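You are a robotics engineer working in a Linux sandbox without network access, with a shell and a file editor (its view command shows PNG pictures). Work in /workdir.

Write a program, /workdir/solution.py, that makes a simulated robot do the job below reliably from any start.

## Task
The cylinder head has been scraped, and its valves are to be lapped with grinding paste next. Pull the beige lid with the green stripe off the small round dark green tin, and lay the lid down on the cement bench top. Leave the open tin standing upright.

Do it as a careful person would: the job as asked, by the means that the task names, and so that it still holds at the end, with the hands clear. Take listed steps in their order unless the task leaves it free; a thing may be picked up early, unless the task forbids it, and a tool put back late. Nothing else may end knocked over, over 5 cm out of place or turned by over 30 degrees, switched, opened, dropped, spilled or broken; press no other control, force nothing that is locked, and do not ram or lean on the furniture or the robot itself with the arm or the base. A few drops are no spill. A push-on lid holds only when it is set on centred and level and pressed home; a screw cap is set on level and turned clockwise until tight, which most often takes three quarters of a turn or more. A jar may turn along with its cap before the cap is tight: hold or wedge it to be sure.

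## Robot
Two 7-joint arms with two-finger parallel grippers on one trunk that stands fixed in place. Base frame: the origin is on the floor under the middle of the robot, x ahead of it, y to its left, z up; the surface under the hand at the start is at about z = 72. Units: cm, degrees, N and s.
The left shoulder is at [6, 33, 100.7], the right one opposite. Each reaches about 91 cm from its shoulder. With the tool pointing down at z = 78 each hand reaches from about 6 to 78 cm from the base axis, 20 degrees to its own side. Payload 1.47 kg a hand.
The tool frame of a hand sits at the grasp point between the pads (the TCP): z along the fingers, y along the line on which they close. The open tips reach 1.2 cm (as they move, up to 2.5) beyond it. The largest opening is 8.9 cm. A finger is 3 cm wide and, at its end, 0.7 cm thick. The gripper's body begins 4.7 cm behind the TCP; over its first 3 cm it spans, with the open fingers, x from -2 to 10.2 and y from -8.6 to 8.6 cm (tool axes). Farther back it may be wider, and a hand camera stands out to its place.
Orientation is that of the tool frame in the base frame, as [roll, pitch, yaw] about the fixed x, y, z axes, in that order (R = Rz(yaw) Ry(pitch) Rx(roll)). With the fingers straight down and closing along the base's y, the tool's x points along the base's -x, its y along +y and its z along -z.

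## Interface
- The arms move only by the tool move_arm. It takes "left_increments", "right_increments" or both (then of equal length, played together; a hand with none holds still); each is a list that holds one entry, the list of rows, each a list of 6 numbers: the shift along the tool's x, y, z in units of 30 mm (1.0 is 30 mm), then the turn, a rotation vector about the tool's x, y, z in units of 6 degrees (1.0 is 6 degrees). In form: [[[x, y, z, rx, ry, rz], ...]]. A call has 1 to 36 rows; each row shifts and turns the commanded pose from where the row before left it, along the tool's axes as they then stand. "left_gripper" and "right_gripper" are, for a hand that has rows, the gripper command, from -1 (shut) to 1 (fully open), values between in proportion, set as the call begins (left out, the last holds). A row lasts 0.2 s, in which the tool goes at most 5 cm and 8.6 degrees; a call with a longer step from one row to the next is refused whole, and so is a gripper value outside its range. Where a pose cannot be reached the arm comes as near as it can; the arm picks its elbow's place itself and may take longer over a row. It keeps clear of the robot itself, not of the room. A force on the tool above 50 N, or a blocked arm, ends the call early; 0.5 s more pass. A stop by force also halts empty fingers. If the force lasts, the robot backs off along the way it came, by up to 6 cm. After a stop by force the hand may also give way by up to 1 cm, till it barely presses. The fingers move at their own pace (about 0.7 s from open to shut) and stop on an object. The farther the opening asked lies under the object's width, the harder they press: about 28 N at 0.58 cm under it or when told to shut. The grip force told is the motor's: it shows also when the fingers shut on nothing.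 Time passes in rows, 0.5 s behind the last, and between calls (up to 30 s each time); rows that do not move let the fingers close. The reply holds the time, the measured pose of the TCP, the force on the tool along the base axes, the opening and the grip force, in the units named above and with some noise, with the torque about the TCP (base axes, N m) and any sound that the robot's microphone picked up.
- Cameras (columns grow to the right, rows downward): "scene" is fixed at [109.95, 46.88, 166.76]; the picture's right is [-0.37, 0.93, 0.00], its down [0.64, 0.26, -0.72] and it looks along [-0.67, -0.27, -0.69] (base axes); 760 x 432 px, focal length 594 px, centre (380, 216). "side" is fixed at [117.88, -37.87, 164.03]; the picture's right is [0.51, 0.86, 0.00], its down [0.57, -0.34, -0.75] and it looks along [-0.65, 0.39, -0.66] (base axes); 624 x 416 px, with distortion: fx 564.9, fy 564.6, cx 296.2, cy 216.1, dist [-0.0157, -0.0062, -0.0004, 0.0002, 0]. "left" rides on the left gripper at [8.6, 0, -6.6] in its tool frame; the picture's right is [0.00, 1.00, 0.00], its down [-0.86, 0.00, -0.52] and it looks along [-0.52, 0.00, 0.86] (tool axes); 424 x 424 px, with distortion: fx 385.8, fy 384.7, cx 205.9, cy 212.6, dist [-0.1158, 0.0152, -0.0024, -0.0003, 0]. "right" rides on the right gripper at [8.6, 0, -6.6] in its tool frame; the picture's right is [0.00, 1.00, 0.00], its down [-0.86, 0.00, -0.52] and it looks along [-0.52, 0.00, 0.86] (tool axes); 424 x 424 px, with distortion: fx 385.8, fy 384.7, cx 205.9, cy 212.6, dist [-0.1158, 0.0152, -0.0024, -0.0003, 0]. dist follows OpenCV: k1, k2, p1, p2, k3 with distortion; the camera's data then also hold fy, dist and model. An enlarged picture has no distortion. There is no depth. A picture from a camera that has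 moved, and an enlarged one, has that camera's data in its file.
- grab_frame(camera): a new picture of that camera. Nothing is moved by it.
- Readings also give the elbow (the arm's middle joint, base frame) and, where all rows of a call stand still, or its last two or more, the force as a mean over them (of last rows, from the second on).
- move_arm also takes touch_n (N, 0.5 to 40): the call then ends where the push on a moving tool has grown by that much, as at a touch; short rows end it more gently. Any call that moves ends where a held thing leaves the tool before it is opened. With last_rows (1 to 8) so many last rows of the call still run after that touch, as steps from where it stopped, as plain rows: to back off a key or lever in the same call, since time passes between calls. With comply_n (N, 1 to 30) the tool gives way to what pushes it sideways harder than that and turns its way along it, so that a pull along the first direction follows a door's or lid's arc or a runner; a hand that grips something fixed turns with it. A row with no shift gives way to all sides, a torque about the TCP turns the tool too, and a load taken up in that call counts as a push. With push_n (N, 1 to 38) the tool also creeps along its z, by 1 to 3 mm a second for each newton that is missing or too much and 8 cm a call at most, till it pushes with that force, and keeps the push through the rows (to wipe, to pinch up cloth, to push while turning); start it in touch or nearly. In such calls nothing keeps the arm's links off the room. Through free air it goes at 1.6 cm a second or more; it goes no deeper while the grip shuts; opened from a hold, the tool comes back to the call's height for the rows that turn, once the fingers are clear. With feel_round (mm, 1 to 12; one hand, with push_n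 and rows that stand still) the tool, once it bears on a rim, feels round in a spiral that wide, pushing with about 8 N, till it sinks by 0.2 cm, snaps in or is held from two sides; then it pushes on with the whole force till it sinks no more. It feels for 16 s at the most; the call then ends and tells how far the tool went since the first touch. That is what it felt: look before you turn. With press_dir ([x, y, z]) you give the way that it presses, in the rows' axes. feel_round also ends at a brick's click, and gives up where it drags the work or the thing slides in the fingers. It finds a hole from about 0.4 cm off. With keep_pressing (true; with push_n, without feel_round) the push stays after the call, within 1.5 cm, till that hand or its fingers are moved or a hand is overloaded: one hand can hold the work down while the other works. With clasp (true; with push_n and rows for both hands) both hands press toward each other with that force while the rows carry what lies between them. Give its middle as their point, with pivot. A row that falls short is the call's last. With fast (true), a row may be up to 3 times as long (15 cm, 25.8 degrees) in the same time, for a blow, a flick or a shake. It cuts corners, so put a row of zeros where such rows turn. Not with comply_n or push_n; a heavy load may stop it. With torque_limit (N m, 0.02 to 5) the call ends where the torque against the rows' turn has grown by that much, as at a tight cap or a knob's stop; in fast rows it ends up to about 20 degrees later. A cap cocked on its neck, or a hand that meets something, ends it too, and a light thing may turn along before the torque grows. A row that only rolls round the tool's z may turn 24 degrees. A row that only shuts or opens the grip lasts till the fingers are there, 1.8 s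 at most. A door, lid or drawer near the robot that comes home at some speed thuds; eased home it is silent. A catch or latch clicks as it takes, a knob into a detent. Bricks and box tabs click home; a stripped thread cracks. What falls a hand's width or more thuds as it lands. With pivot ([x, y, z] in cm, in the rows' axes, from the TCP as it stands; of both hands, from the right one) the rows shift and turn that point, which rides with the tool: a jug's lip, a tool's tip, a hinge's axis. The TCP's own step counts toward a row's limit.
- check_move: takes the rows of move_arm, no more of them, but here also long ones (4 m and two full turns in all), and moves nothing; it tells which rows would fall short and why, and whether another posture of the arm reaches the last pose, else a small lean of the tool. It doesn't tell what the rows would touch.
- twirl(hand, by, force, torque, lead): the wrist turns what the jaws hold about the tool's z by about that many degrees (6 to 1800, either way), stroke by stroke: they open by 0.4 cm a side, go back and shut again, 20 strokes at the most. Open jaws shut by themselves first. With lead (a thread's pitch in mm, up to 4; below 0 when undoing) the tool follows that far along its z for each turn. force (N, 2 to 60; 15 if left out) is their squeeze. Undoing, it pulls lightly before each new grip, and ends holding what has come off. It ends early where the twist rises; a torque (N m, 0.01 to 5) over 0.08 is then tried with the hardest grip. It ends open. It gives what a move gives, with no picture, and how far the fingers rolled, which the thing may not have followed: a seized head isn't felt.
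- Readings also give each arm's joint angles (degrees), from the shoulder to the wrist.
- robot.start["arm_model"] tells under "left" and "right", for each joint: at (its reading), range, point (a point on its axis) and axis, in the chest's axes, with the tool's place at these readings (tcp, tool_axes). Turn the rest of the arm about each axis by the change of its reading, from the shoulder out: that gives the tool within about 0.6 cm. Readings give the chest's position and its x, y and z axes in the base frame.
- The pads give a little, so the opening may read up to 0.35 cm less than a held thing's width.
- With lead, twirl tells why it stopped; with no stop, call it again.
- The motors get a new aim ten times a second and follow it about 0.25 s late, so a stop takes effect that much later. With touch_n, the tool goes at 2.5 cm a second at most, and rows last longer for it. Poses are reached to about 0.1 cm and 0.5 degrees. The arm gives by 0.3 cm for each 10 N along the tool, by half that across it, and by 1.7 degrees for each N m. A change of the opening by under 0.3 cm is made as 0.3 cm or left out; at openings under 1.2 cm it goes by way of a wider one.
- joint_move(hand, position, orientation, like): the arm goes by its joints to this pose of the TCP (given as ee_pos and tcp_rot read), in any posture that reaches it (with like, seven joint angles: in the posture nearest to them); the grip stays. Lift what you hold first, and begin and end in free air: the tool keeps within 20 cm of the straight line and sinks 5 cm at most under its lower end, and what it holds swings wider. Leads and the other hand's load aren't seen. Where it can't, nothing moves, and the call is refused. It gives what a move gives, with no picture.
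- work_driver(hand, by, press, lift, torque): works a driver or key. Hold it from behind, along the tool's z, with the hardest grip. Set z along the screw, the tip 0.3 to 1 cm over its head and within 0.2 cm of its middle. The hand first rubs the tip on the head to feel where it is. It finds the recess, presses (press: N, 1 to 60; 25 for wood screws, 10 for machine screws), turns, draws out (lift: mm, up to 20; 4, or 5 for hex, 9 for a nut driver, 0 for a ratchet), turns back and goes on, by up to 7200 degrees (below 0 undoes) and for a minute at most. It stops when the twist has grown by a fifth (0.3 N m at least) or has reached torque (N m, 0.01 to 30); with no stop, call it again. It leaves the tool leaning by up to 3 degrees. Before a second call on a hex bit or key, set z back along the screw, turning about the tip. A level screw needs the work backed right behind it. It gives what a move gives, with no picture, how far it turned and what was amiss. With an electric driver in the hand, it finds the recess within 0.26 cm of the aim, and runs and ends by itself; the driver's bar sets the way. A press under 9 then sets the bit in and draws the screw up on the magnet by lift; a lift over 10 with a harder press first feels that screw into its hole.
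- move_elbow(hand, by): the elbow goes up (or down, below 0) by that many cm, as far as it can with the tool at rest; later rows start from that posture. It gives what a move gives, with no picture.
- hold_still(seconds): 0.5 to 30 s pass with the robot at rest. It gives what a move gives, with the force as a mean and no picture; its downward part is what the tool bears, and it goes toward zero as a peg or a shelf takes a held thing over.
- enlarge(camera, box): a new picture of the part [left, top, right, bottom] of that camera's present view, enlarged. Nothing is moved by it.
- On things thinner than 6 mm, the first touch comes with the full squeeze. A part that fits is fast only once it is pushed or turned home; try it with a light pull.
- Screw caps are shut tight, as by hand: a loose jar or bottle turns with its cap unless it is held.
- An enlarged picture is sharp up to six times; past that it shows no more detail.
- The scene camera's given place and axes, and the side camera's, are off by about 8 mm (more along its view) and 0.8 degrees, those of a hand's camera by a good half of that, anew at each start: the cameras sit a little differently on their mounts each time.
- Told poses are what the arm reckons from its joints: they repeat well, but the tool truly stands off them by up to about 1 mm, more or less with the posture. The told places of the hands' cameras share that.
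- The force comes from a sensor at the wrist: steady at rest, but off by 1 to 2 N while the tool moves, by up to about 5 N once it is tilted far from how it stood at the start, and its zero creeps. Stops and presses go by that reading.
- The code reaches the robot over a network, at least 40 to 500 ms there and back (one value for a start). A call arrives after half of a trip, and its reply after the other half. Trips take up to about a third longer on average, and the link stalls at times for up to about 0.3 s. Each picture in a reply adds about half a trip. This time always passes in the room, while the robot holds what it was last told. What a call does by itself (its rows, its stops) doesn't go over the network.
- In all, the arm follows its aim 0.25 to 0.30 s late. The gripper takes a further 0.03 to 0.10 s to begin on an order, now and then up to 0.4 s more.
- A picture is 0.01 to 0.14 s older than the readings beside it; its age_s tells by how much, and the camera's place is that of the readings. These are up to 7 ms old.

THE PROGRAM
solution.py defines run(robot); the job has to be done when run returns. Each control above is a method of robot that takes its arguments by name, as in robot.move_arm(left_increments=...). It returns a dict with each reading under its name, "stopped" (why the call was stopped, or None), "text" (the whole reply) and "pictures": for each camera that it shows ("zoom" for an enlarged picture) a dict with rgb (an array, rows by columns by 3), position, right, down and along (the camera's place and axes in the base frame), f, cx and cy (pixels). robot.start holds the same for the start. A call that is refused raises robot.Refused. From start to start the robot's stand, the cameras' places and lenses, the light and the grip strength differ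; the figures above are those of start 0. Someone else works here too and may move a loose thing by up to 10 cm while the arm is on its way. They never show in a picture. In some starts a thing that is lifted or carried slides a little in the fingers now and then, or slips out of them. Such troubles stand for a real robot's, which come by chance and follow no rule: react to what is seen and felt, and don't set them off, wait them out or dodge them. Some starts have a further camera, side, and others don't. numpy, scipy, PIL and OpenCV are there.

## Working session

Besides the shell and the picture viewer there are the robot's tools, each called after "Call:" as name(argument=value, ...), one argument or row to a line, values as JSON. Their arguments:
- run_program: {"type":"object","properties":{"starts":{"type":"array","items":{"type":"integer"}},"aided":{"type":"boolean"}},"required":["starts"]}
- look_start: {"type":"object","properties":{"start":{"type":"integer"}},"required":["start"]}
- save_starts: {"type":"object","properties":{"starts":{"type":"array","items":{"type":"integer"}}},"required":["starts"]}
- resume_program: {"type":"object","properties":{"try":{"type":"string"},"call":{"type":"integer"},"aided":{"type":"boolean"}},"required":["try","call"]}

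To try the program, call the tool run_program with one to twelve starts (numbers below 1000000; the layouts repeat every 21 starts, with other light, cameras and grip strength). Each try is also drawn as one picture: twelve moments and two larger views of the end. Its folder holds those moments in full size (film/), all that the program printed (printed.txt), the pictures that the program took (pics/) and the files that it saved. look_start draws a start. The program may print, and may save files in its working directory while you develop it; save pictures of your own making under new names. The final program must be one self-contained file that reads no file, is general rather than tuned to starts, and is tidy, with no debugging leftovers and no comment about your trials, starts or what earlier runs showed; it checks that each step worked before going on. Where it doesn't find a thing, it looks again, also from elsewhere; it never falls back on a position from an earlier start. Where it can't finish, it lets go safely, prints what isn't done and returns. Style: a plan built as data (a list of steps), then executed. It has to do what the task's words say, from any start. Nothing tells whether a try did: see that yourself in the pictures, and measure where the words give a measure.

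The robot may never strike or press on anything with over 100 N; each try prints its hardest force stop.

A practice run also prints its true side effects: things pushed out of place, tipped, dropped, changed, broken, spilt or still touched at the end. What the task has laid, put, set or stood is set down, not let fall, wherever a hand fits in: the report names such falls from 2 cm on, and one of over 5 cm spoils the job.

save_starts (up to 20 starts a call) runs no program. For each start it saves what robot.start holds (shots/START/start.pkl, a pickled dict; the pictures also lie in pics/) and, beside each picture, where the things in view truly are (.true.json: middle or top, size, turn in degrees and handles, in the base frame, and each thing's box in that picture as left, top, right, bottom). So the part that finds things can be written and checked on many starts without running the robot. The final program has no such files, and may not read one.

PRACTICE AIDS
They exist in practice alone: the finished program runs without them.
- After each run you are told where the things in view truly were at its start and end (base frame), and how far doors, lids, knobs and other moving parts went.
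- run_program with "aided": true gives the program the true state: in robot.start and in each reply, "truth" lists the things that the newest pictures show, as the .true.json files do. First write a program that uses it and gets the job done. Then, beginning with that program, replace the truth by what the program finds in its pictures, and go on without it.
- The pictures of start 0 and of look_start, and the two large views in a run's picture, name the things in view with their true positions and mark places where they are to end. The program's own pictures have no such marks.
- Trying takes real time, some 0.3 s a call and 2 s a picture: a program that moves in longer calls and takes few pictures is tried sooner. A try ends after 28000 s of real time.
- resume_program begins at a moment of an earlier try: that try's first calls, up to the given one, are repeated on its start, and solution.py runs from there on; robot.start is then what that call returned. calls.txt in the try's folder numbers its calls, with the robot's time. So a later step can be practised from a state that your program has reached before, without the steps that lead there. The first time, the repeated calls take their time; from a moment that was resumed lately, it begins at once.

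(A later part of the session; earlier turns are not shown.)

View /workdir/m_tin.png

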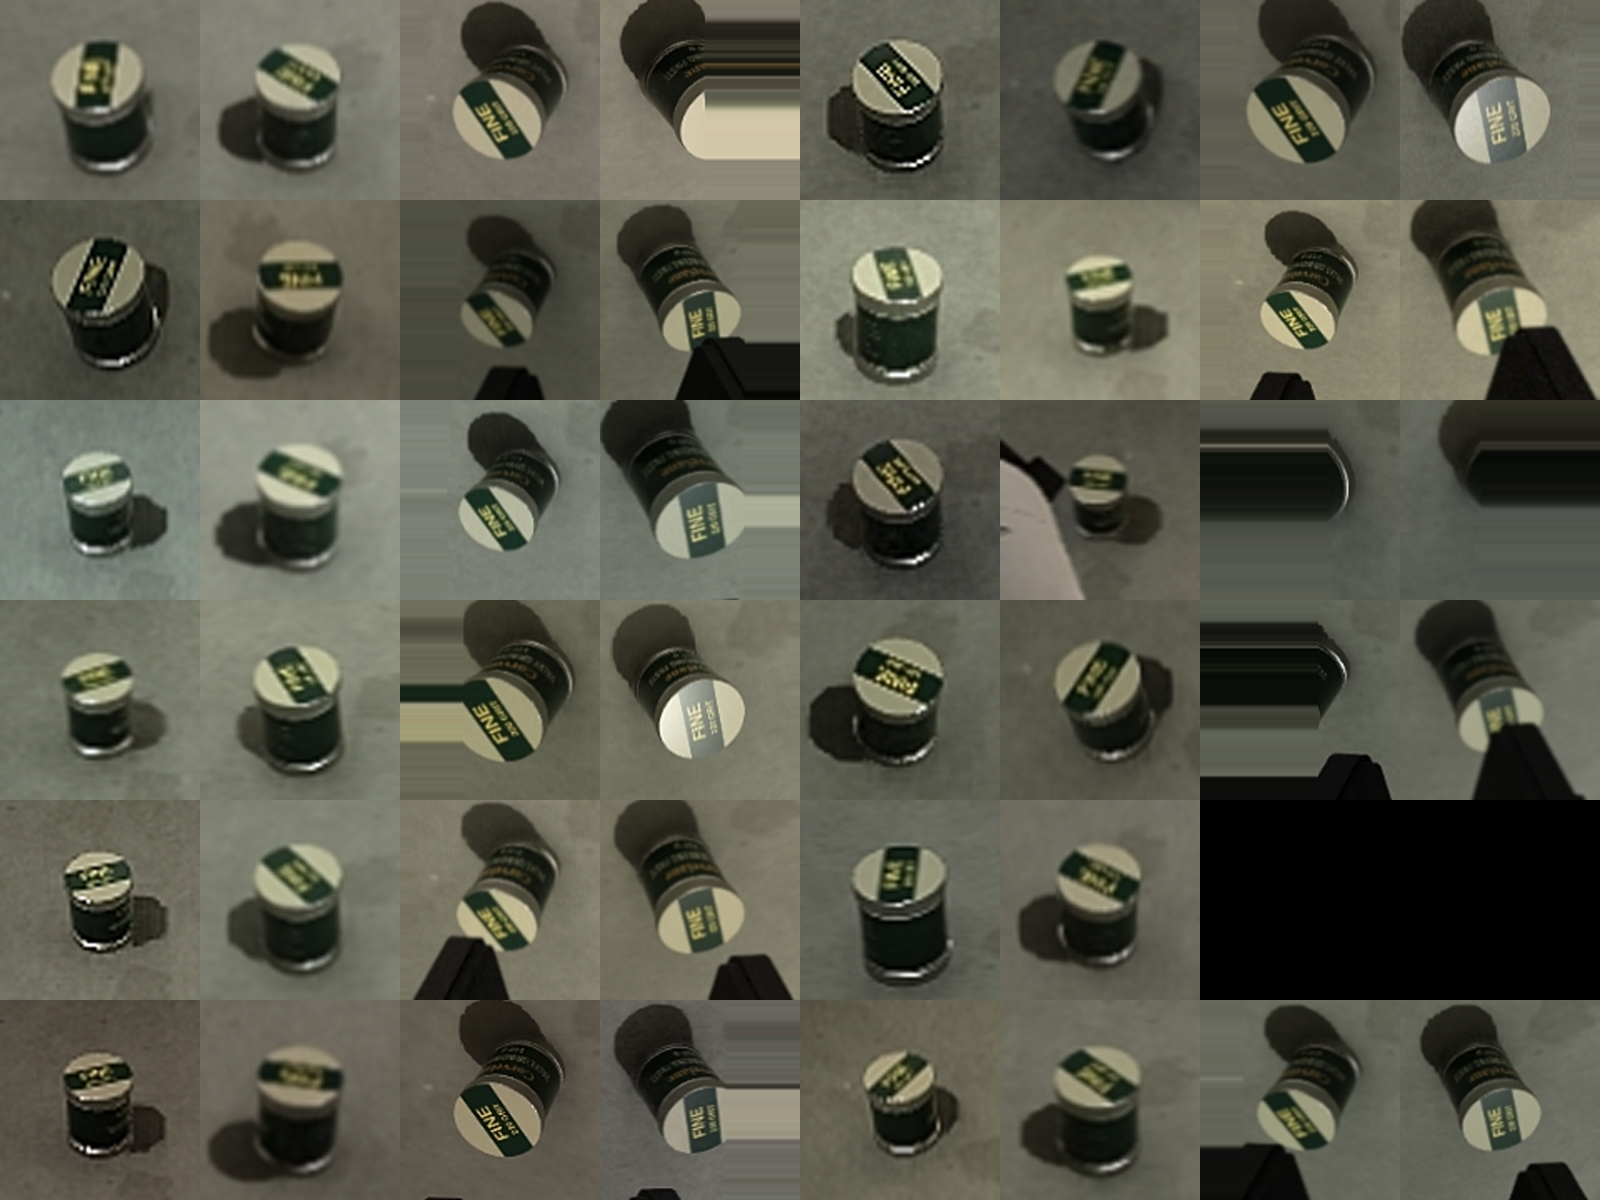

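```bash
cd /workdir; cat > lib0.py <<'E'
import numpy as np, cv2, pickle
from scipy.spatial.transform import Rotation as Rot

def pose(r,h):
    return np.array(r[h+'_ee_pos'],float), Rot.from_euler('xyz',r[h+'_tcp_rot'],degrees=True).as_matrix()
def rows_to(p,R,p2,R2,step=4.0,turn=8.0):
    rv=Rot.from_matrix(R.T@R2).as_rotvec()
    n=max(1,int(np.ceil(max(np.linalg.norm(p2-p)/step,np.degrees(np.linalg.norm(rv))/turn))))
    out=[];d=(p2-p)/n;dR=Rot.from_rotvec(rv/n).as_matrix()
    for i in range(n):
        out.append(list(R.T@d/3)+list(np.degrees(rv/n)/6)); R=R@dR
    return out
def frame(az,dip):
    """fingers point along azimuth az, dipping by dip; camera on top (dip 90: camera toward az)"""
    a,d=np.radians([az,dip])
    z=np.array([np.cos(a)*np.cos(d),np.sin(a)*np.cos(d),-np.sin(d)])
    x=np.array([np.cos(a)*np.sin(d),np.sin(a)*np.sin(d),np.cos(d)])
    return np.column_stack([x,np.cross(z,x),z])
class B:
    def __init__(s,robot): s.r=robot; s.last=dict(robot.start); s.n=0
    def upd(s,r,tag=''):
        s.last.update(r)
        print(tag,'t',r.get('t'),'stop',r.get('stopped'),'pics',list(r.get('pictures',{})))
        for h in('left','right'):
            if h+'_ee_pos' in r: print('   ',h,*[r.get(h+k) for k in('_ee_pos','_tcp_rot','_contact_force','_wrist_torque','_width','_gripper_force','_joint angles','_elbow')])
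        return r
    def go(s,h,way,grip=None,step=4.0,tag='',**kw):
        p,R=pose(s.last,h);rows=[]
        for p2,R2 in way:
            p2=p if p2 is None else np.array(p2,float);R2=R if R2 is None else R2
            rows+=rows_to(p,R,p2,R2,step);p,R=p2,R2
        for i in range(0,len(rows),36):
            a={h+'_increments':[[[float(v) for v in r] for r in rows[i:i+36]]]}
            if grip is not None:a[h+'_gripper']=grip
            r=s.upd(s.r.move_arm(**a,**kw),tag)
            if r['stopped']:break
        return r
    def grip(s,h,g,tag='grip',n=4):
        return s.upd(s.r.move_arm(**{h+'_increments':[[[0]*6]*n],h+'_gripper':g}),tag)
    def pic(s,c):
        r=s.r.grab_frame(camera=c); return r['pictures'][c]
def truth(r,name):
    for t in r['truth']:
        if t['name']==name:return t
E
cat lib0.py > solution.py; cat >> solution.py <<'E'
def run(robot):
    b=B(robot)
    tr=robot.start['truth']
    print(type(tr), tr if not isinstance(tr,list) else tr[:2])
    c=np.array(truth(robot.start,'grinding paste tin')['centre'])
    az=40;u=np.array([np.cos(np.radians(az)),np.sin(np.radians(az)),0])
    # fingertip length at several openings
    p=np.array([c[0]+3,12,78.])
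    R0=frame(180,90)
    for g in(1,0.5,0.19,-0.3,-1):
        b.go('left',[(p,R0)],grip=g,tag='over')
        r=b.go('left',[(p-[0,0,6],R0)],step=0.3,touch_n=2,tag=f'touch {g}')
        print(r['text'])
    b.go('left',[([45,22,100],R0)],grip=1)
    # right hand
    pr=np.array([c[0],c[1],92])-12*u
    b.go('right',[(pr,frame(270,90)),(pr,frame(az,90))],tag='turn')
    b.go('right',[(pr,frame(az,15))],tag='tilt')
    b.pic('scene');b.pic('side');b.pic('right')
    pr[2]=80
    b.go('right',[(pr,frame(az,15))],tag='down')
    b.pic('scene');b.pic('side');b.pic('right')
E
```

```text
(no output)
```

Call:
run_program(
  starts=[0],
  aided=true,
)

```text
start 0: the program ran to its end; ended at 33 s after 20 calls; force stops 0; side effects: none; picture: runs/003_start0/film.png
truly, at the start (base frame, cm): grinding paste tin middle [51.0, 1.0, 74.9], turned -90.0 degrees; cement bench top top [53.0, 1.0, 72.0], turned -90.0 degrees; small exhaust valve middle [41.9, -19.0, 72.7], turned -90.0 degrees; large intake valve middle [41.9, 21.0, 72.8], turned -90.0 degrees; paste tin lid middle [51.0, 1.0, 77.9], turned -90.0 degrees; cylinder head middle [62.5, 37.5, 77.0], turned -90.0 degrees; lapping stick middle [67.0, -29.1, 72.9], turned -90.0 degrees; T-handle scraper middle [88.2, 4.9, 91.4], turned 177.0 degrees; small rag middle [84.8, -25.4, 89.8], its own corners [[78.7, -22.3, 89.1], [80.9, -29.7, 87.7], [90.9, -28.4, 90.9], [89.0, -20.5, 90.1]], 79% lying open
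truly, at the end (base frame, cm): grinding paste tin middle [51.0, 1.0, 74.9], turned -90.0 degrees; cement bench top top [53.0, 1.0, 72.0], turned -90.0 degrees; paste tin lid middle [51.0, 1.0, 77.9], turned -90.0 degrees; small exhaust valve middle [41.9, -19.0, 72.7], turned -90.0 degrees; large intake valve middle [41.9, 21.0, 72.8], turned -90.0 degrees; cylinder head middle [62.5, 37.5, 77.0], turned -90.0 degrees; lapping stick middle [67.0, -29.1, 72.9], turned -90.0 degrees; T-handle scraper middle [88.2, 4.9, 91.4], turned 177.0 degrees; split pin middle [77.7, 10.5, 72.1], turned -152.0 degrees
.0, 179.9] [0.0, -0.1, -0.2] [0.01, -0.01, 0.0] 8.87 0.1 [80.3, -30.7, -49.1, 126.0, -23.4, 76.4, -138.6] [7.9, -45.49, 127.6]
t: 25.1
left_ee_pos: [53.91, 12.1, 74.41]
left_tcp_rot: [180.0, 0.1, 179.8]
left_contact_force: [-0.5, 0.4, 0.0]
left_wrist_torque: [-0.05, -0.1, -0.01]
left_width: 0.0
left_gripper_force: 22.4
left_joint angles: [30.0, 30.4, -6.5, 116.2, 6.0, 33.6, -160.9]
left_elbow: [23.01, 23.81, 123.29]
right_ee_pos: [41.89, -19.7, 101.85]
right_tcp_rot: [180.0, 0.0, 179.9]
right_contact_force: [0.0, -0.1, -0.2]
right_wrist_torque: [0.01, -0.01, 0.0]
right_width: 8.87
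right_gripper_force: 0.1
right_joint angles: [80.3, -30.7, -49.1, 126.0, -23.4, 76.4, -138.6]
right_elbow: [7.9, -45.49, 127.6]
left joints allow a turn about the tool's z of: [60.0, -360.0]
chest position: [0.01, 0.0, 100.69]
chest axes: [[1.0, 0.0, 0.0], [0.0, 1.0, 0.0], [0.0, 0.0, 1.0]]
stopped in row 14 (left hand): the force on the tool changed by as much as was asked; the commanded pose now lies on the row's line, as far along as the tool got
 t 27.4 stop None pics []
    left [45.07, 21.95, 100.09] [-179.9, 0.0, -179.9] [0.1, 0.0, 0.0] [0.0, 0.01, 0.0] 8.87 0.1 [25.8, -13.5, -9.2, 125.3, -2.2, 68.0, -162.2] [4.71, 34.5, 130.39]
    right [41.89, -19.69, 101.85] [180.0, 0.0, 179.9] [-0.1, 0.0, -0.1] [0.0, -0.02, 0.0] 8.87 0.0 [80.3, -30.7, -49.1, 126.0, -23.4, 76.4, -138.6] [7.9, -45.49, 127.7]
turn t 30.6 stop None pics []
    left [45.09, 21.96, 100.04] [180.0, -0.1, -179.9] [-0.1, -0.1, -0.1] [0.02, -0.02, -0.01] 8.87 0.0 [25.8, -13.4, -9.2, 125.3, -2.2, 68.1, -162.2] [4.8, 34.5, 130.4]
    right [41.71, -7.46, 92.47] [179.9, 0.0, -95.0] [-0.2, 0.0, 0.2] [0.0, -0.03, 0.0] 8.87 0.0 [151.2, -101.4, -58.0, 119.8, -83.9, 123.3, -175.4] [33.79, -43.21, 97.69]
tilt t 31.4 stop None pics []
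    left [45.09, 21.91, 100.04] [180.0, -0.1, -180.0] [0.2, 0.1, -0.5] [-0.01, 0.02, 0.0] 8.87 0.1 [25.8, -13.4, -9.2, 125.2, -2.2, 68.1, -162.2] [4.8, 34.5, 130.4]
    right [41.71, -7.5, 92.51] [-179.5, -0.2, -94.6] [0.0, 0.1, 0.0] [-0.01, 0.0, 0.0] 8.87 0.1 [156.6, -108.6, -52.2, 120.1, -89.6, 131.8, -175.2] [34.09, -40.61, 94.39]
down t 32.5 stop None pics []
    left [45.09, 21.9, 100.04] [180.0, -0.1, -180.0] [0.3, 0.0, -0.3] [0.01, 0.03, 0.01] 8.87 0.0 [25.8, -13.4, -9.2, 125.2, -2.2, 68.1, -162.2] [4.8, 34.5, 130.4]
    right [41.72, -7.52, 92.54] [-179.4, -0.3, -94.6] [0.1, 0.0, 0.0] [0.01, 0.0, 0.0] 8.87 0.0 [156.6, -108.5, -52.2, 120.1, -89.5, 131.8, -175.2] [34.09, -40.6, 94.48]
```

```bash
cd /workdir; ls runs/003_start0 runs/003_start0/*/; grep -A2 -E '^(touch|over)' runs/003_start0/printed.txt | grep -v right | cut -c1-220; cat runs/003_start0/calls.txt | cut -c1-200; head -5 runs/003_start0/printed.txt | cut -c1-600
```

```text
runs/003_start0:
calls.txt
film
film.png
pics
printed.txt
solution.py

runs/003_start0/film/:
00_0s.png
01_6s.png
02_6s.png
03_12s.png
04_17s.png
05_25s.png
06_25s.png
07_31s.png
08_31s.png
09_33s.png
10_33s.png
11_33s.png

runs/003_start0/pics/:
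000_left.json
000_left.png
000_right.json
000_right.png
000_scene.json
000_scene.png
000_side.json
000_side.png
019_scene.json
019_scene.png
020_side.json
020_side.png
021_right.json
021_right.png
023_scene.json
023_scene.png
024_side.json
024_side.png
025_right.json
025_right.png
over t 2.4 stop None pics []
    left [53.99, 12.03, 77.95] [179.9, -0.2, 179.9] [0.4, 0.3, -0.4] [-0.03, 0.05, -0.01] 8.87 0.0 [34.5, 26.5, -11.3, 115.7, 8.0, 38.8, -162.0] [21.21, 23.8, 124.61]
touch 1 t 6.5 stop stopped in row 18 (left hand): the force on the tool changed by as much as was asked; the commanded pose now lies on the row's line, as far along as the tool got pics []
    left [53.98, 12.02, 73.22] [180.0, -0.1, 179.9] [0.1, 0.4, 0.9] [-0.04, 0.0, 0.01] 8.87 0.3 [34.2, 32.6, -10.6, 115.6, 10.6, 32.8, -163.7] [23.2, 22.5, 122.6]
--
over t 7.6 stop None pics []
    left [54.01, 12.02, 78.03] [-179.9, 0.3, -179.8] [0.0, 0.3, -0.2] [-0.03, -0.01, -0.01] 6.69 0.0 [34.7, 26.1, -11.5, 116.2, 8.2, 38.0, -161.9] [20.99, 23.88, 124.69]
touch 0.5 t 11.4 stop stopped in row 16 (left hand): the force on the tool changed by as much as was asked; the commanded pose now lies on the row's line, as far along as the tool got pics []
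    left [54.07, 11.99, 73.95] [-179.9, 0.3, -179.8] [0.0, 0.4, 0.6] [-0.01, 0.03, 0.0] 6.69 0.7 [33.1, 31.5, -9.6, 115.9, 9.1, 33.1, -162.5] [23.0, 22.99, 122.99]
--
over t 12.4 stop None pics []
    left [53.97, 12.05, 78.03] [-179.8, -0.3, 179.7] [0.2, 0.1, -0.7] [0.0, 0.03, 0.0] 5.28 0.0 [33.0, 26.2, -9.8, 115.8, 7.4, 38.7, -162.0] [21.2, 24.2, 124.71]
touch 0.19 t 16.1 stop stopped in row 15 (left hand): the force on the tool changed by as much as was asked; the commanded pose now lies on the row's line, as far along as the tool got pics []
    left [53.98, 12.03, 74.22] [180.0, 0.1, 179.8] [-0.1, 0.2, 0.4] [0.01, 0.0, 0.0] 5.32 0.1 [32.0, 31.0, -8.5, 115.9, 7.9, 33.6, -162.1] [22.99, 23.32, 123.2]
--
over t 17.4 stop None pics []
    left [53.99, 11.94, 77.98] [179.9, -0.1, -179.7] [-0.2, -0.3, -0.3] [0.05, -0.02, -0.01] 3.12 0.0 [32.3, 26.3, -9.0, 115.7, 6.3, 38.6, -160.4] [21.3, 24.3, 124.7]
touch -0.3 t 20.7 stop stopped in row 14 (left hand): the force on the tool changed by as much as was asked; the commanded pose now lies on the row's line, as far along as the tool got pics []
    left [54.06, 11.93, 74.47] [179.9, -0.1, -179.8] [0.5, 0.5, -0.1] [-0.07, 0.07, -0.01] 3.12 0.0 [31.2, 30.8, -7.6, 115.5, 6.9, 34.2, -160.9] [23.01, 23.49, 123.2]
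--
over t 21.7 stop None pics []
    left [53.92, 12.07, 78.04] [-179.9, 0.2, 179.7] [0.1, -0.3, 0.1] [0.04, 0.01, 0.0] 0.0 21.3 [31.1, 25.8, -7.8, 116.3, 5.5, 38.1, -160.5] [21.3, 24.61, 124.79]
touch -1 t 25.1 stop stopped in row 14 (left hand): the force on the tool changed by as much as was asked; the commanded pose now lies on the row's line, as far along as the tool got pics []
    left [53.91, 12.1, 74.41] [180.0, 0.1, 179.8] [-0.5, 0.4, 0.0] [-0.05, -0.1, -0.01] 0.0 22.4 [30.0, 30.4, -6.5, 116.2, 6.0, 33.6, -160.9] [23.01, 23.81, 123.29]
1 2.4 s move_arm
2 6.5 s move_arm
3 7.6 s move_arm
4 11.4 s move_arm
5 12.4 s move_arm
6 16.1 s move_arm
7 17.4 s move_arm
8 20.7 s move_arm
9 21.7 s move_arm
10 25.1 s move_arm
11 27.4 s move_arm
12 30.6 s move_arm
13 31.4 s move_arm
14 31.4 s grab_frame
15 31.6 s grab_frame
16 31.7 s grab_frame
17 32.5 s move_arm
18 32.6 s grab_frame
19 32.7 s grab_frame
20 32.8 s grab_frame
<class 'list'> [{'name': 'grinding paste tin', 'centre': [51.0, 1.0, 74.9], 'size': [5.0, 5.0, 5.8], 'yaw': -90.0, 'tilt': 0, 'foot_top_z': [72.0, 77.8]}, {'name': 'cement bench top', 'top': [53.0, 1.0, 72.0], 'size': [112.0, 44.0], 'yaw': -90.0}]
over t 2.4 stop None pics []
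    left [53.99, 12.03, 77.95] [179.9, -0.2, 179.9] [0.4, 0.3, -0.4] [-0.03, 0.05, -0.01] 8.87 0.0 [34.5, 26.5, -11.3, 115.7, 8.0, 38.8, -162.0] [21.21, 23.8, 124.61]
    right [41.89, -19.71, 101.85] [180.0, 0.0, 179.9] [-0.1, 0.1, -0.1] [-0.02, -0.01, 0.0] 8.87 0.0 [80.3, -30.7, -49.1, 126.0, -23.4, 76.4, -138.6] [7.91, -45.51, 127.6]
touch 1 t 6.5 stop stopped in row 18 (left hand): the force on the tool changed by as much as was asked; the commanded pose now lies on the row's line, as far along as the tool got pics []
```

View /workdir/runs/003_start0/film.png

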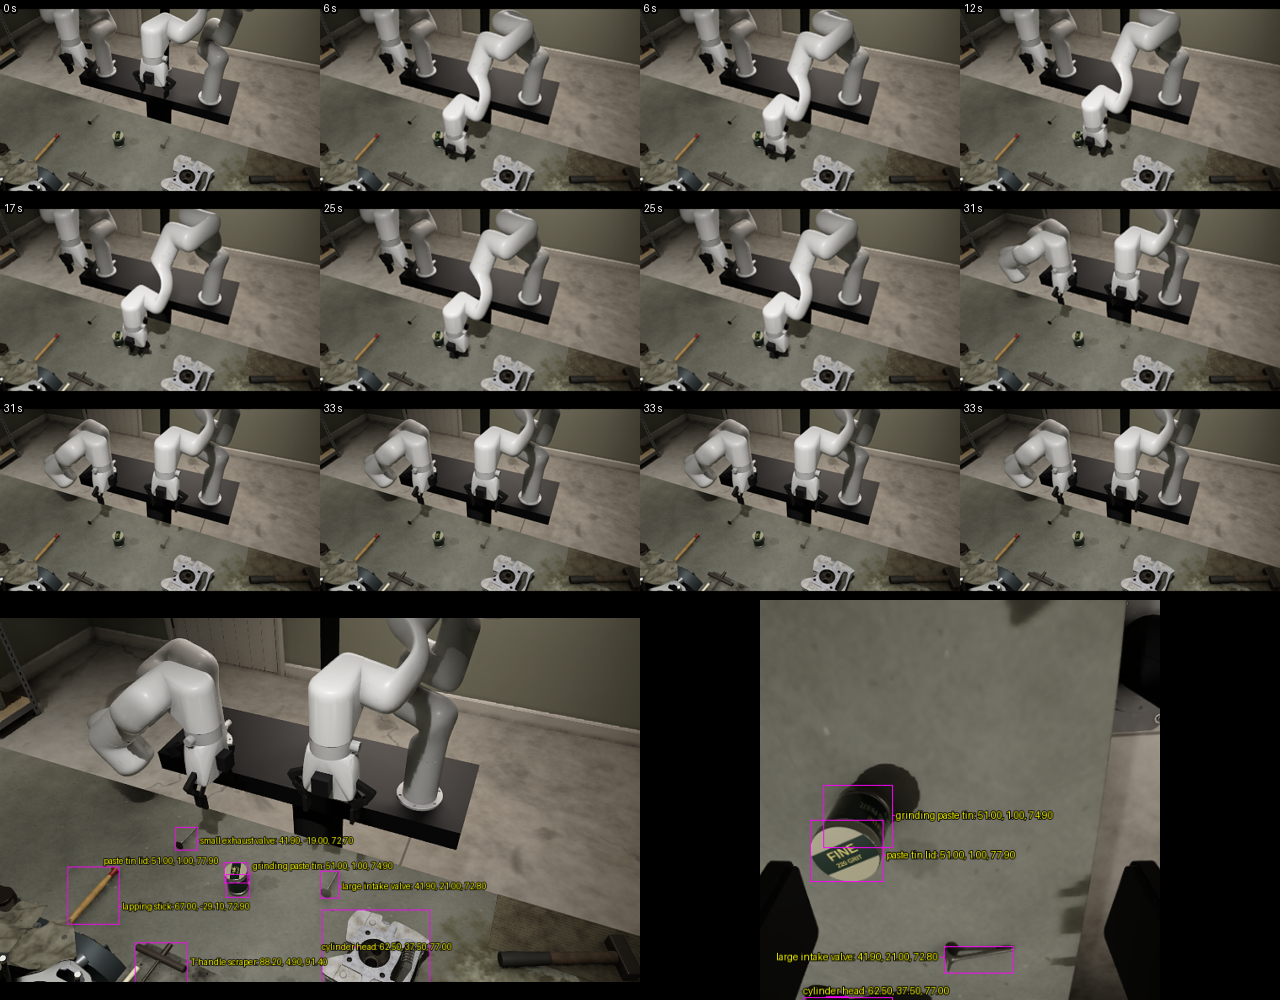

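```bash
cd /workdir; cat lib0.py > solution.py; cat >> solution.py <<'E'
def run(robot):
    b=B(robot)
    c=np.array(truth(robot.start,'grinding paste tin')['centre'])
    az=40;u=np.array([np.cos(np.radians(az)),np.sin(np.radians(az)),0])
    dip=17
    b.go('left',[([45,22,100],frame(270,90)),([50,22,100],frame(az,90))],tag='turnL')
    pr=np.array([c[0],c[1],92])-10*u
    b.go('right',[(pr,frame(az,90))],tag='turn')
    Rh=frame(az,dip)
    b.go('right',[(pr,Rh)],tag='tilt')
    b.pic('scene');b.pic('side');b.pic('right')
    hold=np.array([c[0],c[1],74.7])-0.6*u
    pre=hold-8*Rh[:,2]
    b.go('right',[(pre,Rh)],tag='down',step=2)
    b.pic('scene');b.pic('side');b.pic('right')
    c2=np.array(truth(robot.grab_frame(camera='right'),'grinding paste tin')['centre']);print(c2)
    b.go('right',[(hold,Rh)],tag='in',step=1,touch_n=5)
    b.pic('right')
    b.grip('right',-1,n=6)
    b.pic('scene');b.pic('side');b.pic('right')
    Rl=frame(az,90)
    b.go('left',[([c[0]+4*u[0],c[1]+4*u[1],96],Rl),([c[0],c[1],86],Rl)],tag='over',step=2,grip=0.6)
    b.pic('scene');b.pic('side');b.pic('left');b.pic('right')
    b.go('left',[([c[0],c[1],77.3+2.22],Rl)],tag='down',step=1,touch_n=5)
    b.pic('scene');b.pic('side');b.pic('left');b.pic('right')
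    b.grip('left',-1,n=6)
    for c_,box in(('scene',[220,230,340,350]),('side',[230,220,350,340])): robot.enlarge(camera=c_,box=box)
    b.pic('left');b.pic('right')
    for i in range(12):
        r=b.upd(robot.move_arm(left_increments=[[[0,0,-0.2/3,0,0,0]]]),'pull')
        print([ (t['name'],t['centre']) for t in r.get('truth',[]) if 'tin' in t['name']])
    b.go('left',[([c[0],c[1],84],Rl)],tag='up',step=1)
    b.pic('scene');b.pic('side');b.pic('left');b.pic('right')
E
```

```text
(no output)
```

Call:
run_program(
  starts=[0],
  aided=true,
)

```text
start 0: the program ran to its end; ended at 45 s after 49 calls; force stops 0; side effects: paste tin was pushed out of place; paste tin is still touched; paste tin/cap is still touched; picture: runs/004_start0/film.png
truly, at the start (base frame, cm): grinding paste tin middle [51.0, 1.0, 74.9], turned -90.0 degrees; cement bench top top [53.0, 1.0, 72.0], turned -90.0 degrees; small exhaust valve middle [41.9, -19.0, 72.7], turned -90.0 degrees; large intake valve middle [41.9, 21.0, 72.8], turned -90.0 degrees; paste tin lid middle [51.0, 1.0, 77.9], turned -90.0 degrees; cylinder head middle [62.5, 37.5, 77.0], turned -90.0 degrees; lapping stick middle [67.0, -29.1, 72.9], turned -90.0 degrees; T-handle scraper middle [88.2, 4.9, 91.4], turned 177.0 degrees; small rag middle [84.8, -25.4, 89.8], its own corners [[78.7, -22.3, 89.1], [80.9, -29.7, 87.7], [90.9, -28.4, 90.9], [89.0, -20.5, 90.1]], 79% lying open
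truly, at the end (base frame, cm): grinding paste tin middle [51.1, 1.0, 79.3], turned -90.0 degrees; cement bench top top [53.0, 1.0, 72.0], turned -90.0 degrees; paste tin lid middle [51.1, 1.0, 82.3], turned -90.0 degrees; small exhaust valve middle [41.9, -19.0, 72.7], turned -90.0 degrees; large intake valve middle [41.9, 21.0, 72.8], turned -90.0 degrees; T-handle scraper middle [88.2, 4.9, 91.4], turned 177.0 degrees; lapping stick middle [67.0, -29.1, 72.9], turned -90.0 degrees; cream-handled pick middle [88.5, 2.3, 91.3], turned -6.0 degrees; cylinder head middle [62.5, 37.5, 77.0], turned -90.0 degrees; narrow oily rag middle [86.7, -15.4, 90.1], its own corners [[79.1, -16.5, 88.7], [86.2, -23.1, 89.6], [93.7, -14.7, 92.1], [86.3, -8.1, 91.6]], 76% lying open; small rag middle [84.8, -25.4, 89.8], its own corners [[78.7, -22.3, 89.1], [80.9, -29.7, 87.7], [90.9, -28.4, 90.9], [89.0, -20.5, 90.1]], 79% lying open; low wooden stool middle [93.2, 14.3, 81.5], turned -90.0 degrees
 [-179.9, -0.1, 40.3] [-0.2, 0.1, -1.8] [0.01, -0.03, -0.02] 5.36 27.9 [29.2, 27.0, 6.9, 108.1, -4.6, 45.2, 78.9] [21.39, 23.7, 124.39]
    right [47.13, -2.5, 75.91] [179.1, -72.6, 40.3] [-0.2, -0.9, 0.5] [-0.03, 0.04, 0.1] 0.0 22.5 [30.9, 59.5, 3.1, 137.4, -5.8, -89.0, -4.8] [29.79, -18.4, 111.12]
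[('grinding paste tin', [51.0, 1.1, 76.4]), ('paste tin lid', [51.1, 1.1, 79.4])]
pull t 41.2 stop None pics []
    left [50.96, 1.06, 81.35] [-179.9, -0.2, 40.3] [0.1, 0.3, -1.5] [-0.03, 0.02, -0.01] 5.36 28.4 [29.1, 26.7, 6.9, 108.1, -4.6, 45.5, 78.8] [21.3, 23.8, 124.5]
    right [47.13, -2.5, 75.91] [179.1, -72.6, 40.3] [-0.1, -0.8, 0.5] [-0.03, 0.04, 0.09] 0.0 23.1 [30.9, 59.5, 3.1, 137.4, -5.8, -89.0, -4.8] [29.79, -18.4, 111.12]
[('grinding paste tin', [51.0, 1.1, 76.6]), ('paste tin lid', [51.0, 1.1, 79.6])]
pull t 42.0 stop None pics []
    left [50.97, 1.0, 81.61] [-180.0, -0.2, 40.3] [0.3, 0.0, -0.9] [0.0, 0.05, -0.02] 5.36 27.5 [29.2, 26.5, 6.9, 108.0, -4.5, 45.8, 78.9] [21.2, 23.79, 124.61]
    right [47.13, -2.5, 75.92] [179.1, -72.6, 40.3] [-0.1, -0.8, 0.5] [-0.04, 0.04, 0.09] 0.0 22.3 [30.9, 59.5, 3.1, 137.4, -5.8, -89.0, -4.8] [29.79, -18.4, 111.12]
[('grinding paste tin', [51.0, 1.0, 76.9]), ('paste tin lid', [51.0, 1.0, 79.9])]
pull t 42.8 stop None pics []
    left [50.93, 1.02, 81.75] [-180.0, -0.2, 40.3] [0.1, 0.0, -1.1] [0.0, 0.02, 0.0] 5.36 27.5 [29.2, 26.3, 6.9, 108.0, -4.5, 46.0, 78.8] [21.12, 23.81, 124.73]
    right [47.13, -2.51, 75.91] [179.1, -72.6, 40.3] [-0.1, -0.8, 0.5] [-0.03, 0.04, 0.09] 0.0 22.8 [30.9, 59.5, 3.1, 137.4, -5.8, -89.0, -4.8] [29.79, -18.4, 111.12]
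[('grinding paste tin', [51.0, 1.1, 77.0]), ('paste tin lid', [51.0, 1.0, 80.1])]
pull t 43.6 stop None pics []
    left [51.01, 1.07, 81.92] [-180.0, -0.1, 40.3] [0.1, 0.3, -1.4] [-0.04, 0.02, 0.0] 5.36 27.6 [29.1, 26.1, 6.9, 107.9, -4.4, 46.3, 78.7] [21.11, 23.9, 124.7]
    right [47.13, -2.51, 75.91] [179.1, -72.6, 40.3] [-0.1, -0.7, 0.4] [-0.03, 0.03, 0.08] 0.0 22.4 [30.9, 59.5, 3.1, 137.4, -5.8, -89.0, -4.8] [29.79, -18.4, 111.12]
[('grinding paste tin', [51.1, 1.1, 77.2]), ('paste tin lid', [51.1, 1.1, 80.2])]
up t 44.9 stop None pics []
    left [51.0, 0.92, 84.03] [180.0, -0.2, 39.8] [-0.2, 0.6, -1.3] [-0.07, -0.06, -0.01] 5.36 28.0 [29.0, 24.2, 7.2, 106.9, -4.2, 49.1, 78.1] [20.3, 24.3, 125.28]
    right [47.13, -2.51, 75.92] [179.1, -72.6, 40.3] [-0.3, -0.8, 0.4] [-0.04, 0.04, 0.07] 0.0 22.9 [30.9, 59.5, 3.1, 137.4, -5.8, -89.0, -4.8] [29.79, -18.4, 111.12]
```

```bash
cd /workdir; head -36 runs/004_start0/printed.txt | cut -c1-250; ls runs/004_start0/pics/*.png
```

```text
turnL t 6.4 stop None pics []
    left [49.97, 22.03, 99.98] [179.9, 0.2, 40.0] [-0.4, 0.2, 0.3] [-0.01, -0.03, 0.0] 8.87 0.0 [15.2, -4.2, -1.2, 116.2, 0.1, 68.1, 53.9] [9.01, 32.3, 130.31]
    right [41.89, -19.7, 101.85] [180.0, 0.0, 179.9] [0.0, -0.1, 0.1] [0.01, 0.0, 0.0] 8.87 0.0 [80.3, -30.7, -49.1, 126.0, -23.4, 76.5, -138.6] [7.91, -45.51, 127.6]
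turn t 10.6 stop None pics []
    left [50.0, 22.02, 99.97] [179.9, 0.2, 39.8] [-0.3, 0.2, -0.2] [-0.03, -0.03, -0.01] 8.87 0.1 [15.2, -4.2, -1.2, 116.2, 0.1, 68.0, 53.8] [9.01, 32.3, 130.31]
    right [43.32, -5.41, 91.88] [179.9, 0.1, 40.0] [0.0, 0.1, -0.2] [-0.02, 0.01, 0.01] 8.87 0.0 [68.9, 2.5, -32.7, 122.7, 1.6, 55.3, -4.7] [10.71, -28.7, 129.81]
tilt t 13.3 stop None pics []
    left [50.0, 22.03, 99.95] [179.9, 0.2, 39.8] [0.1, -0.1, 0.0] [0.01, 0.03, 0.0] 8.87 0.0 [15.2, -4.2, -1.2, 116.2, 0.1, 68.0, 53.8] [9.01, 32.3, 130.31]
    right [43.32, -5.48, 92.04] [-179.6, -73.0, 39.8] [-0.2, -0.5, 0.5] [-0.04, 0.03, 0.05] 8.87 0.0 [29.9, 19.4, 1.9, 163.5, -8.3, -75.8, -1.0] [18.61, -25.5, 126.61]
down t 15.9 stop None pics []
    left [50.01, 22.03, 99.96] [179.9, 0.2, 39.8] [0.2, 0.0, -0.1] [0.02, 0.02, 0.0] 8.87 0.0 [15.2, -4.2, -1.2, 116.2, 0.1, 68.0, 53.8] [9.01, 32.3, 130.31]
    right [44.68, -4.26, 77.07] [-179.8, -73.1, 39.6] [-0.2, -0.6, 0.5] [-0.06, 0.06, 0.06] 8.87 0.1 [30.7, 58.2, 2.7, 143.3, -6.7, -94.0, -4.8] [29.7, -18.7, 111.7]
[51.   1.  74.9]
in t 18.7 stop stopped in row 5 (right hand): the arm was blocked (forearm on something outside); the commanded pose is now the measured one pics []
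    left [50.0, 22.04, 99.96] [179.9, 0.2, 39.8] [-0.2, 0.0, -0.3] [0.01, -0.03, -0.01] 8.87 0.0 [15.2, -4.1, -1.2, 116.2, 0.1, 68.0, 53.8] [9.01, 32.3, 130.31]
    right [47.11, -2.49, 75.83] [179.6, -72.4, 39.9] [-0.2, -0.7, 0.5] [-0.04, 0.04, 0.08] 8.87 0.0 [30.9, 59.4, 3.1, 137.5, -5.9, -88.8, -4.7] [29.79, -18.4, 111.12]
grip t 21.2 stop None pics []
    left [49.98, 22.04, 99.97] [179.9, 0.2, 39.8] [-0.1, 0.2, -0.1] [-0.03, -0.01, -0.02] 8.87 0.0 [15.2, -4.1, -1.2, 116.2, 0.1, 68.0, 53.8] [9.01, 32.3, 130.31]
    right [47.13, -2.5, 75.91] [179.1, -72.6, 40.3] [-0.2, -0.8, 0.3] [-0.02, 0.02, 0.08] 0.0 21.6 [30.9, 59.5, 3.1, 137.4, -5.8, -89.0, -4.8] [29.79, -18.4, 111.12]
over t 25.4 stop None pics []
    left [51.03, 0.97, 85.99] [179.9, 0.1, 39.8] [-0.5, 0.0, -0.1] [0.01, -0.08, 0.0] 7.09 0.0 [28.4, 22.5, 7.8, 106.0, -3.6, 51.7, 77.6] [19.82, 24.8, 125.82]
    right [47.13, -2.51, 75.91] [179.1, -72.6, 40.3] [-0.2, -0.8, 0.3] [-0.02, 0.02, 0.08] 0.0 21.8 [30.9, 59.5, 3.1, 137.4, -5.8, -89.0, -4.8] [29.79, -18.4, 111.12]
down t 29.0 stop None pics []
    left [50.93, 1.02, 79.53] [179.9, -0.2, 40.3] [-0.1, 0.4, 0.0] [-0.06, -0.01, 0.01] 7.09 0.0 [29.3, 28.5, 6.7, 108.8, -5.0, 42.8, 79.2] [21.89, 23.39, 124.01]
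    right [47.13, -2.51, 75.91] [179.1, -72.6, 40.3] [-0.2, -0.8, 0.4] [-0.03, 0.03, 0.08] 0.0 22.9 [30.9, 59.5, 3.1, 137.4, -5.8, -89.0, -4.8] [29.79, -18.4, 111.12]
grip t 32.0 stop None pics []
    left [50.92, 1.03, 79.59] [-180.0, -0.2, 40.3] [0.0, 0.4, 2.2] [-0.01, -0.03, 0.0] 5.36 27.9 [29.3, 28.5, 6.7, 108.7, -4.9, 43.1, 79.2] [21.89, 23.39, 124.01]
    right [47.13, -2.51, 75.92] [179.1, -72.6, 40.3] [-0.2, -0.8, 0.5] [-0.03, 0.03, 0.08] 0.0 22.8 [30.9, 59.5, 3.1, 137.4, -5.8, -89.0, -4.8] [29.79, -18.4, 111.12]
pull t 34.0 stop None pics []
    left [50.97, 0.97, 79.82] [-179.9, -0.2, 40.3] [0.2, 0.8, -1.5] [-0.03, 0.0, -0.01] 5.36 27.9 [29.3, 28.4, 6.7, 108.3, -4.9, 43.6, 79.2] [21.8, 23.4, 123.99]
    right [47.13, -2.51, 75.92] [179.1, -72.6, 40.3] [-0.5, -1.3, 0.4] [-0.03, 0.04, 0.07] 0.0 22.6 [30.9, 59.5, 3.1, 137.4, -5.8, -89.1, -4.8] [29.79, -18.4, 111.12]
[('grinding paste tin', [51.0, 1.0, 75.1]), ('paste tin lid', [51.0, 1.0, 78.1])]
pull t 34.8 stop None pics []
    left [50.98, 0.99, 79.98] [-179.9, -0.2, 40.3] [0.6, 0.4, -1.9] [0.01, 0.02, -0.01] 5.36 27.5 [29.3, 28.2, 6.8, 108.4, -4.9, 43.8, 79.1] [21.77, 23.4, 124.09]
    right [47.14, -2.51, 75.93] [179.1, -72.6, 40.3] [-0.5, -1.1, 0.6] [-0.02, 0.02, 0.08] 0.0 22.2 [30.9, 59.5, 3.1, 137.4, -5.8, -89.1, -4.8] [29.79, -18.4, 111.12]
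[('grinding paste tin', [51.0, 1.0, 75.3]), ('paste tin lid', [51.0, 1.0, 78.3])]
runs/004_start0/pics/000_left.png
runs/004_start0/pics/000_right.png
runs/004_start0/pics/000_scene.png
runs/004_start0/pics/000_side.png
runs/004_start0/pics/006_scene.png
runs/004_start0/pics/007_side.png
runs/004_start0/pics/008_right.png
runs/004_start0/pics/010_scene.png
runs/004_start0/pics/011_side.png
runs/004_start0/pics/012_right.png
runs/004_start0/pics/013_right.png
runs/004_start0/pics/015_right.png
runs/004_start0/pics/018_scene.png
runs/004_start0/pics/019_side.png
runs/004_start0/pics/020_right.png
runs/004_start0/pics/022_scene.png
runs/004_start0/pics/023_side.png
runs/004_start0/pics/024_left.png
runs/004_start0/pics/025_right.png
runs/004_start0/pics/027_scene.png
runs/004_start0/pics/028_side.png
runs/004_start0/pics/029_left.png
runs/004_start0/pics/030_right.png
runs/004_start0/pics/032_zoom.png
runs/004_start0/pics/033_zoom.png
runs/004_start0/pics/034_left.png
runs/004_start0/pics/035_right.png
runs/004_start0/pics/051_scene.png
runs/004_start0/pics/052_side.png
runs/004_start0/pics/053_left.png
runs/004_start0/pics/054_right.png
```

View /workdir/runs/004_start0/film.png

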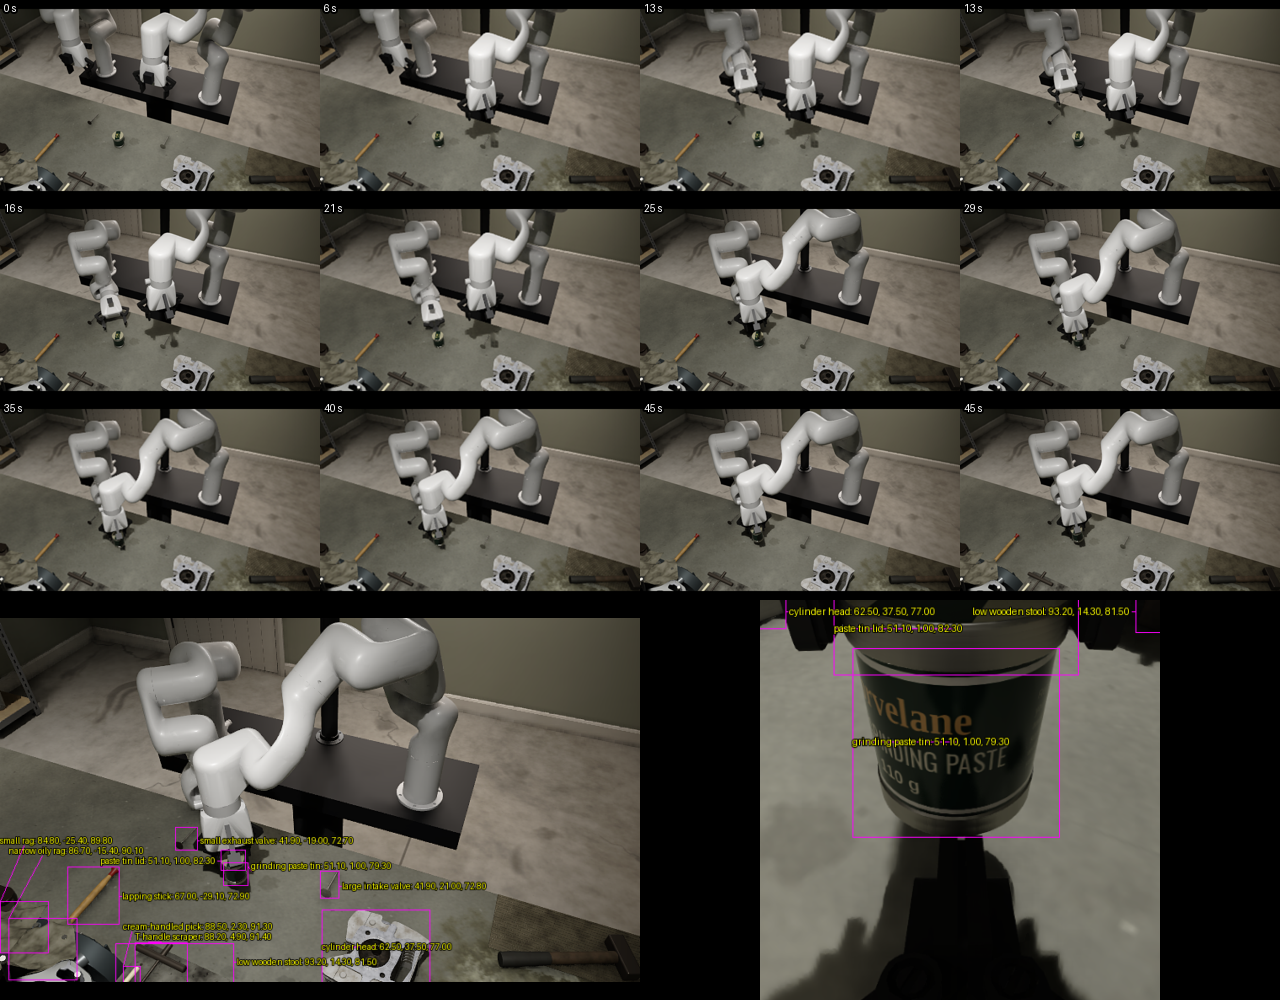

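```bash
cd /workdir; cat > kin.py <<'E'
import numpy as np,pickle
from scipy.spatial.transform import Rotation as Rot
from scipy.optimize import least_squares
from lib0 import frame
S=pickle.load(open('shots/0/start.pkl','rb'))
def rot(a,t):
    K=np.array([[0,-a[2],a[1]],[a[2],0,-a[0]],[-a[1],a[0],0]]);return np.eye(3)+np.sin(t)*K+(1-np.cos(t))*K@K
def fk(h,q):
    m=S['arm_model'][h];R=np.eye(3);t=np.array(S['chest position'],float);pts=[];axs=[]
    for i in range(7):
        p=np.array(m['point'][i]);a=np.array(m['axis'][i]);a=a/np.linalg.norm(a)
        pts.append(R@p+t);axs.append(R@a)
        Q=rot(a,np.radians(q[i]-m['at'][i]))
        t=t+R@(p-Q@p);R=R@Q
    return R@np.array(m['tcp'])+t,R@np.array(m['tool_axes']).T,np.array(pts),np.array(axs)
def ik(h,p,R,q0,w=0.002):
    rg=np.array(S['arm_model'][h]['range'])
    def f(q):
        p2,R2,_,_=fk(h,q)
        return np.r_[p2-p,30*Rot.from_matrix(R.T@R2).as_rotvec(),w*(q-q0)]
    r=least_squares(f,np.clip(q0,rg[:,0]+1,rg[:,1]-1),bounds=(rg[:,0],rg[:,1]))
    return r.x,np.linalg.norm(r.fun[:6])
if __name__=='__main__':
    np.set_printoptions(precision=0,suppress=True,linewidth=200)
    print(fk('right',[30.9,59.4,3.1,137.5,-5.9,-88.8,-4.7])[2])
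    rng=np.random.default_rng(0);rg=np.array(S['arm_model']['right']['range'])
    for az in(20,40,60,75,90):
      for X in(51,61):
        print('az',az,'x',X)
        sols=[]
        for k in range(40):
            q0=rng.uniform(rg[:,0],rg[:,1])*0.8; q0[0]=rng.uniform(-30,90);q0[1]=rng.uniform(0,90);q0[2]=rng.uniform(-90,90)
            q,e=ik('right',np.array([X,1,74.7]),frame(az,15),q0)
            if e<0.1:
                pts=fk('right',q)[2];mg=np.minimum(q-rg[:,0],rg[:,1]-q).min()
                sols.append((mg,q,pts[3],pts[4]))
        sols=[s for s in sols if s[3][2]>79 and s[2][2]>90]
        for s in sorted(sols,key=lambda s:-s[0])[:4]: print('  ',round(s[0]),*s[1:])
E
python kin.py
```

```text
[[  6. -33. 101.]
 [  6. -33. 101.]
 [ 28. -20. 116.]
 [ 30. -18. 111.]
 [ 27. -18.  76.]
 [ 27. -18.  76.]
 [ 36. -12.  80.]]
az 20 x 51
   16 [  14.   43.   29.  134. -159.   74.  159.] [ 28. -25. 119.] [31. -9. 88.]
   15 [  16.   42.   27.  134. -159.   74.  160.] [ 27. -24. 119.] [31. -9. 88.]
   12 [  21.   40.   23.  133. -157.   72.  163.] [ 26. -23. 120.] [31. -9. 88.]
   12 [   3.   48.   38.  134. -163.   77.  152.] [ 30. -28. 117.] [ 31. -10.  88.]
az 20 x 61
   20 [  87.   66.  -50.  111. -155.   39. -144.] [ 12.  -5. 109.] [39. -2. 87.]
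   10 [  23.   45.   13.  116. -163.   59.  165.] [ 28. -22. 118.] [41. -8. 88.]
   10 [  15.   47.   21.  117. -165.   60.  160.] [ 29. -25. 117.] [41. -9. 88.]
   8 [   9.   49.   27.  117. -167.   62.  156.] [ 31. -27. 116.] [ 41. -10.  88.]
az 40 x 51
   14 [-42.  85.  60. 130. 161.  49. 111.] [ 31. -49. 100.] [ 38. -19.  84.]
   14 [-40.  82.  59. 131. 161.  50. 115.] [ 31. -49. 102.] [ 38. -19.  84.]
   12 [-28.  64.  52. 132. 163.  56. 134.] [ 32. -42. 111.] [ 37. -18.  86.]
   11 [-24.  60.  50. 133. 164.  57. 139.] [ 32. -41. 112.] [ 37. -17.  87.]
az 40 x 61
   15 [-24.  67.  51. 113. 160.  42. 139.] [ 34. -41. 109.] [ 47. -17.  87.]
   15 [-31.  78.  59. 111. 160.  38. 125.] [ 33. -44. 104.] [ 48. -18.  85.]
   8 [ 104.  107.  -70.  116. -167.   56.  -92.] [ 4. -5. 90.] [38. -8. 81.]
   7 [  40.   45.  -11.  117.  168.   57. -168.] [ 25. -18. 118.] [ 43. -12.  88.]
az 60 x 51
   28 [-45.  90.  65. 118. 145.  16. 118.] [ 30. -50.  99.] [ 45. -22.  84.]
   20 [ 141.  -96. -125.  132.  -31.  -38.  -75.] [ 31. -48.  95.] [ 32. -16.  79.]
   16 [-44. 102.  60. 134. -21. -36. -90.] [ 30. -49.  92.] [ 32. -16.  81.]
   15 [-44. 103.  61. 134. -19. -35. -92.] [ 29. -49.  92.] [ 33. -16.  81.]
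az 60 x 61
   28 [  54.   54.  -34.  114.  147.   74. -147.] [ 24. -14. 114.] [ 46. -16.  87.]
   27 [  55.   55.  -36.  114.  148.   75. -146.] [ 24. -13. 114.] [ 46. -16.  87.]
   25 [  48.   52.  -28.  113.  144.   71. -150.] [ 25. -16. 115.] [ 47. -16.  87.]
   21 [  41.   49.  -22.  113.  141.   68. -154.] [ 26. -18. 116.] [ 47. -16.  88.]
az 75 x 51
   22 [  57.   50.  -37.  126.  134.   87. -153.] [ 23. -14. 116.] [ 42. -19.  88.]
   22 [  56.   50.  -37.  126.  134.   87. -153.] [ 23. -14. 116.] [ 42. -19.  88.]
   18 [-50. 100.  62. 129. -23. -10. -91.] [ 28. -52.  93.] [ 37. -20.  81.]
   18 [-50. 100.  63. 129. -18. -10. -95.] [ 28. -52.  93.] [ 38. -20.  82.]
az 75 x 61
   31 [  61.   71.  -52.  107.  144.   95. -134.] [ 24. -10. 107.] [ 50. -19.  86.]
   29 [  43.   57.  -31.  105.  128.   81. -146.] [ 28. -17. 113.] [ 51. -19.  87.]
   27 [  38.   55.  -26.  105.  124.   78. -148.] [ 28. -18. 114.] [ 51. -19.  87.]
   27 [  38.   55.  -25.  104.  124.   78. -148.] [ 28. -18. 114.] [ 51. -19.  87.]
az 90 x 51
   33 [  67.   70.  -56.  117.  135.  110. -142.] [ 21.  -9. 108.] [ 46. -21.  87.]
   28 [  61.   64.  -50.  117.  128.  105. -147.] [ 23. -11. 111.] [ 47. -21.  87.]
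   22 [ -49.   96.   65.  120.   -9.   14. -103.] [ 29. -52.  95.] [ 44. -22.  83.]
   20 [  41.   50.  -28.  115.  112.   88. -155.] [ 27. -18. 116.] [ 48. -21.  88.]
az 90 x 61
   36 [ -20.   70.   45.   93.   56.   41. -139.] [ 34. -39. 107.] [ 56. -21.  87.]
   32 [ -13.   65.   36.   92.   67.   48. -143.] [ 34. -37. 109.] [ 56. -21.  87.]
   31 [ -10.   62.   31.   92.   71.   51. -144.] [ 34. -35. 110.] [ 57. -21.  87.]
   29 [  24.   58.  -15.   91.  102.   79. -146.] [ 32. -23. 112.] [ 57. -21.  87.]
```

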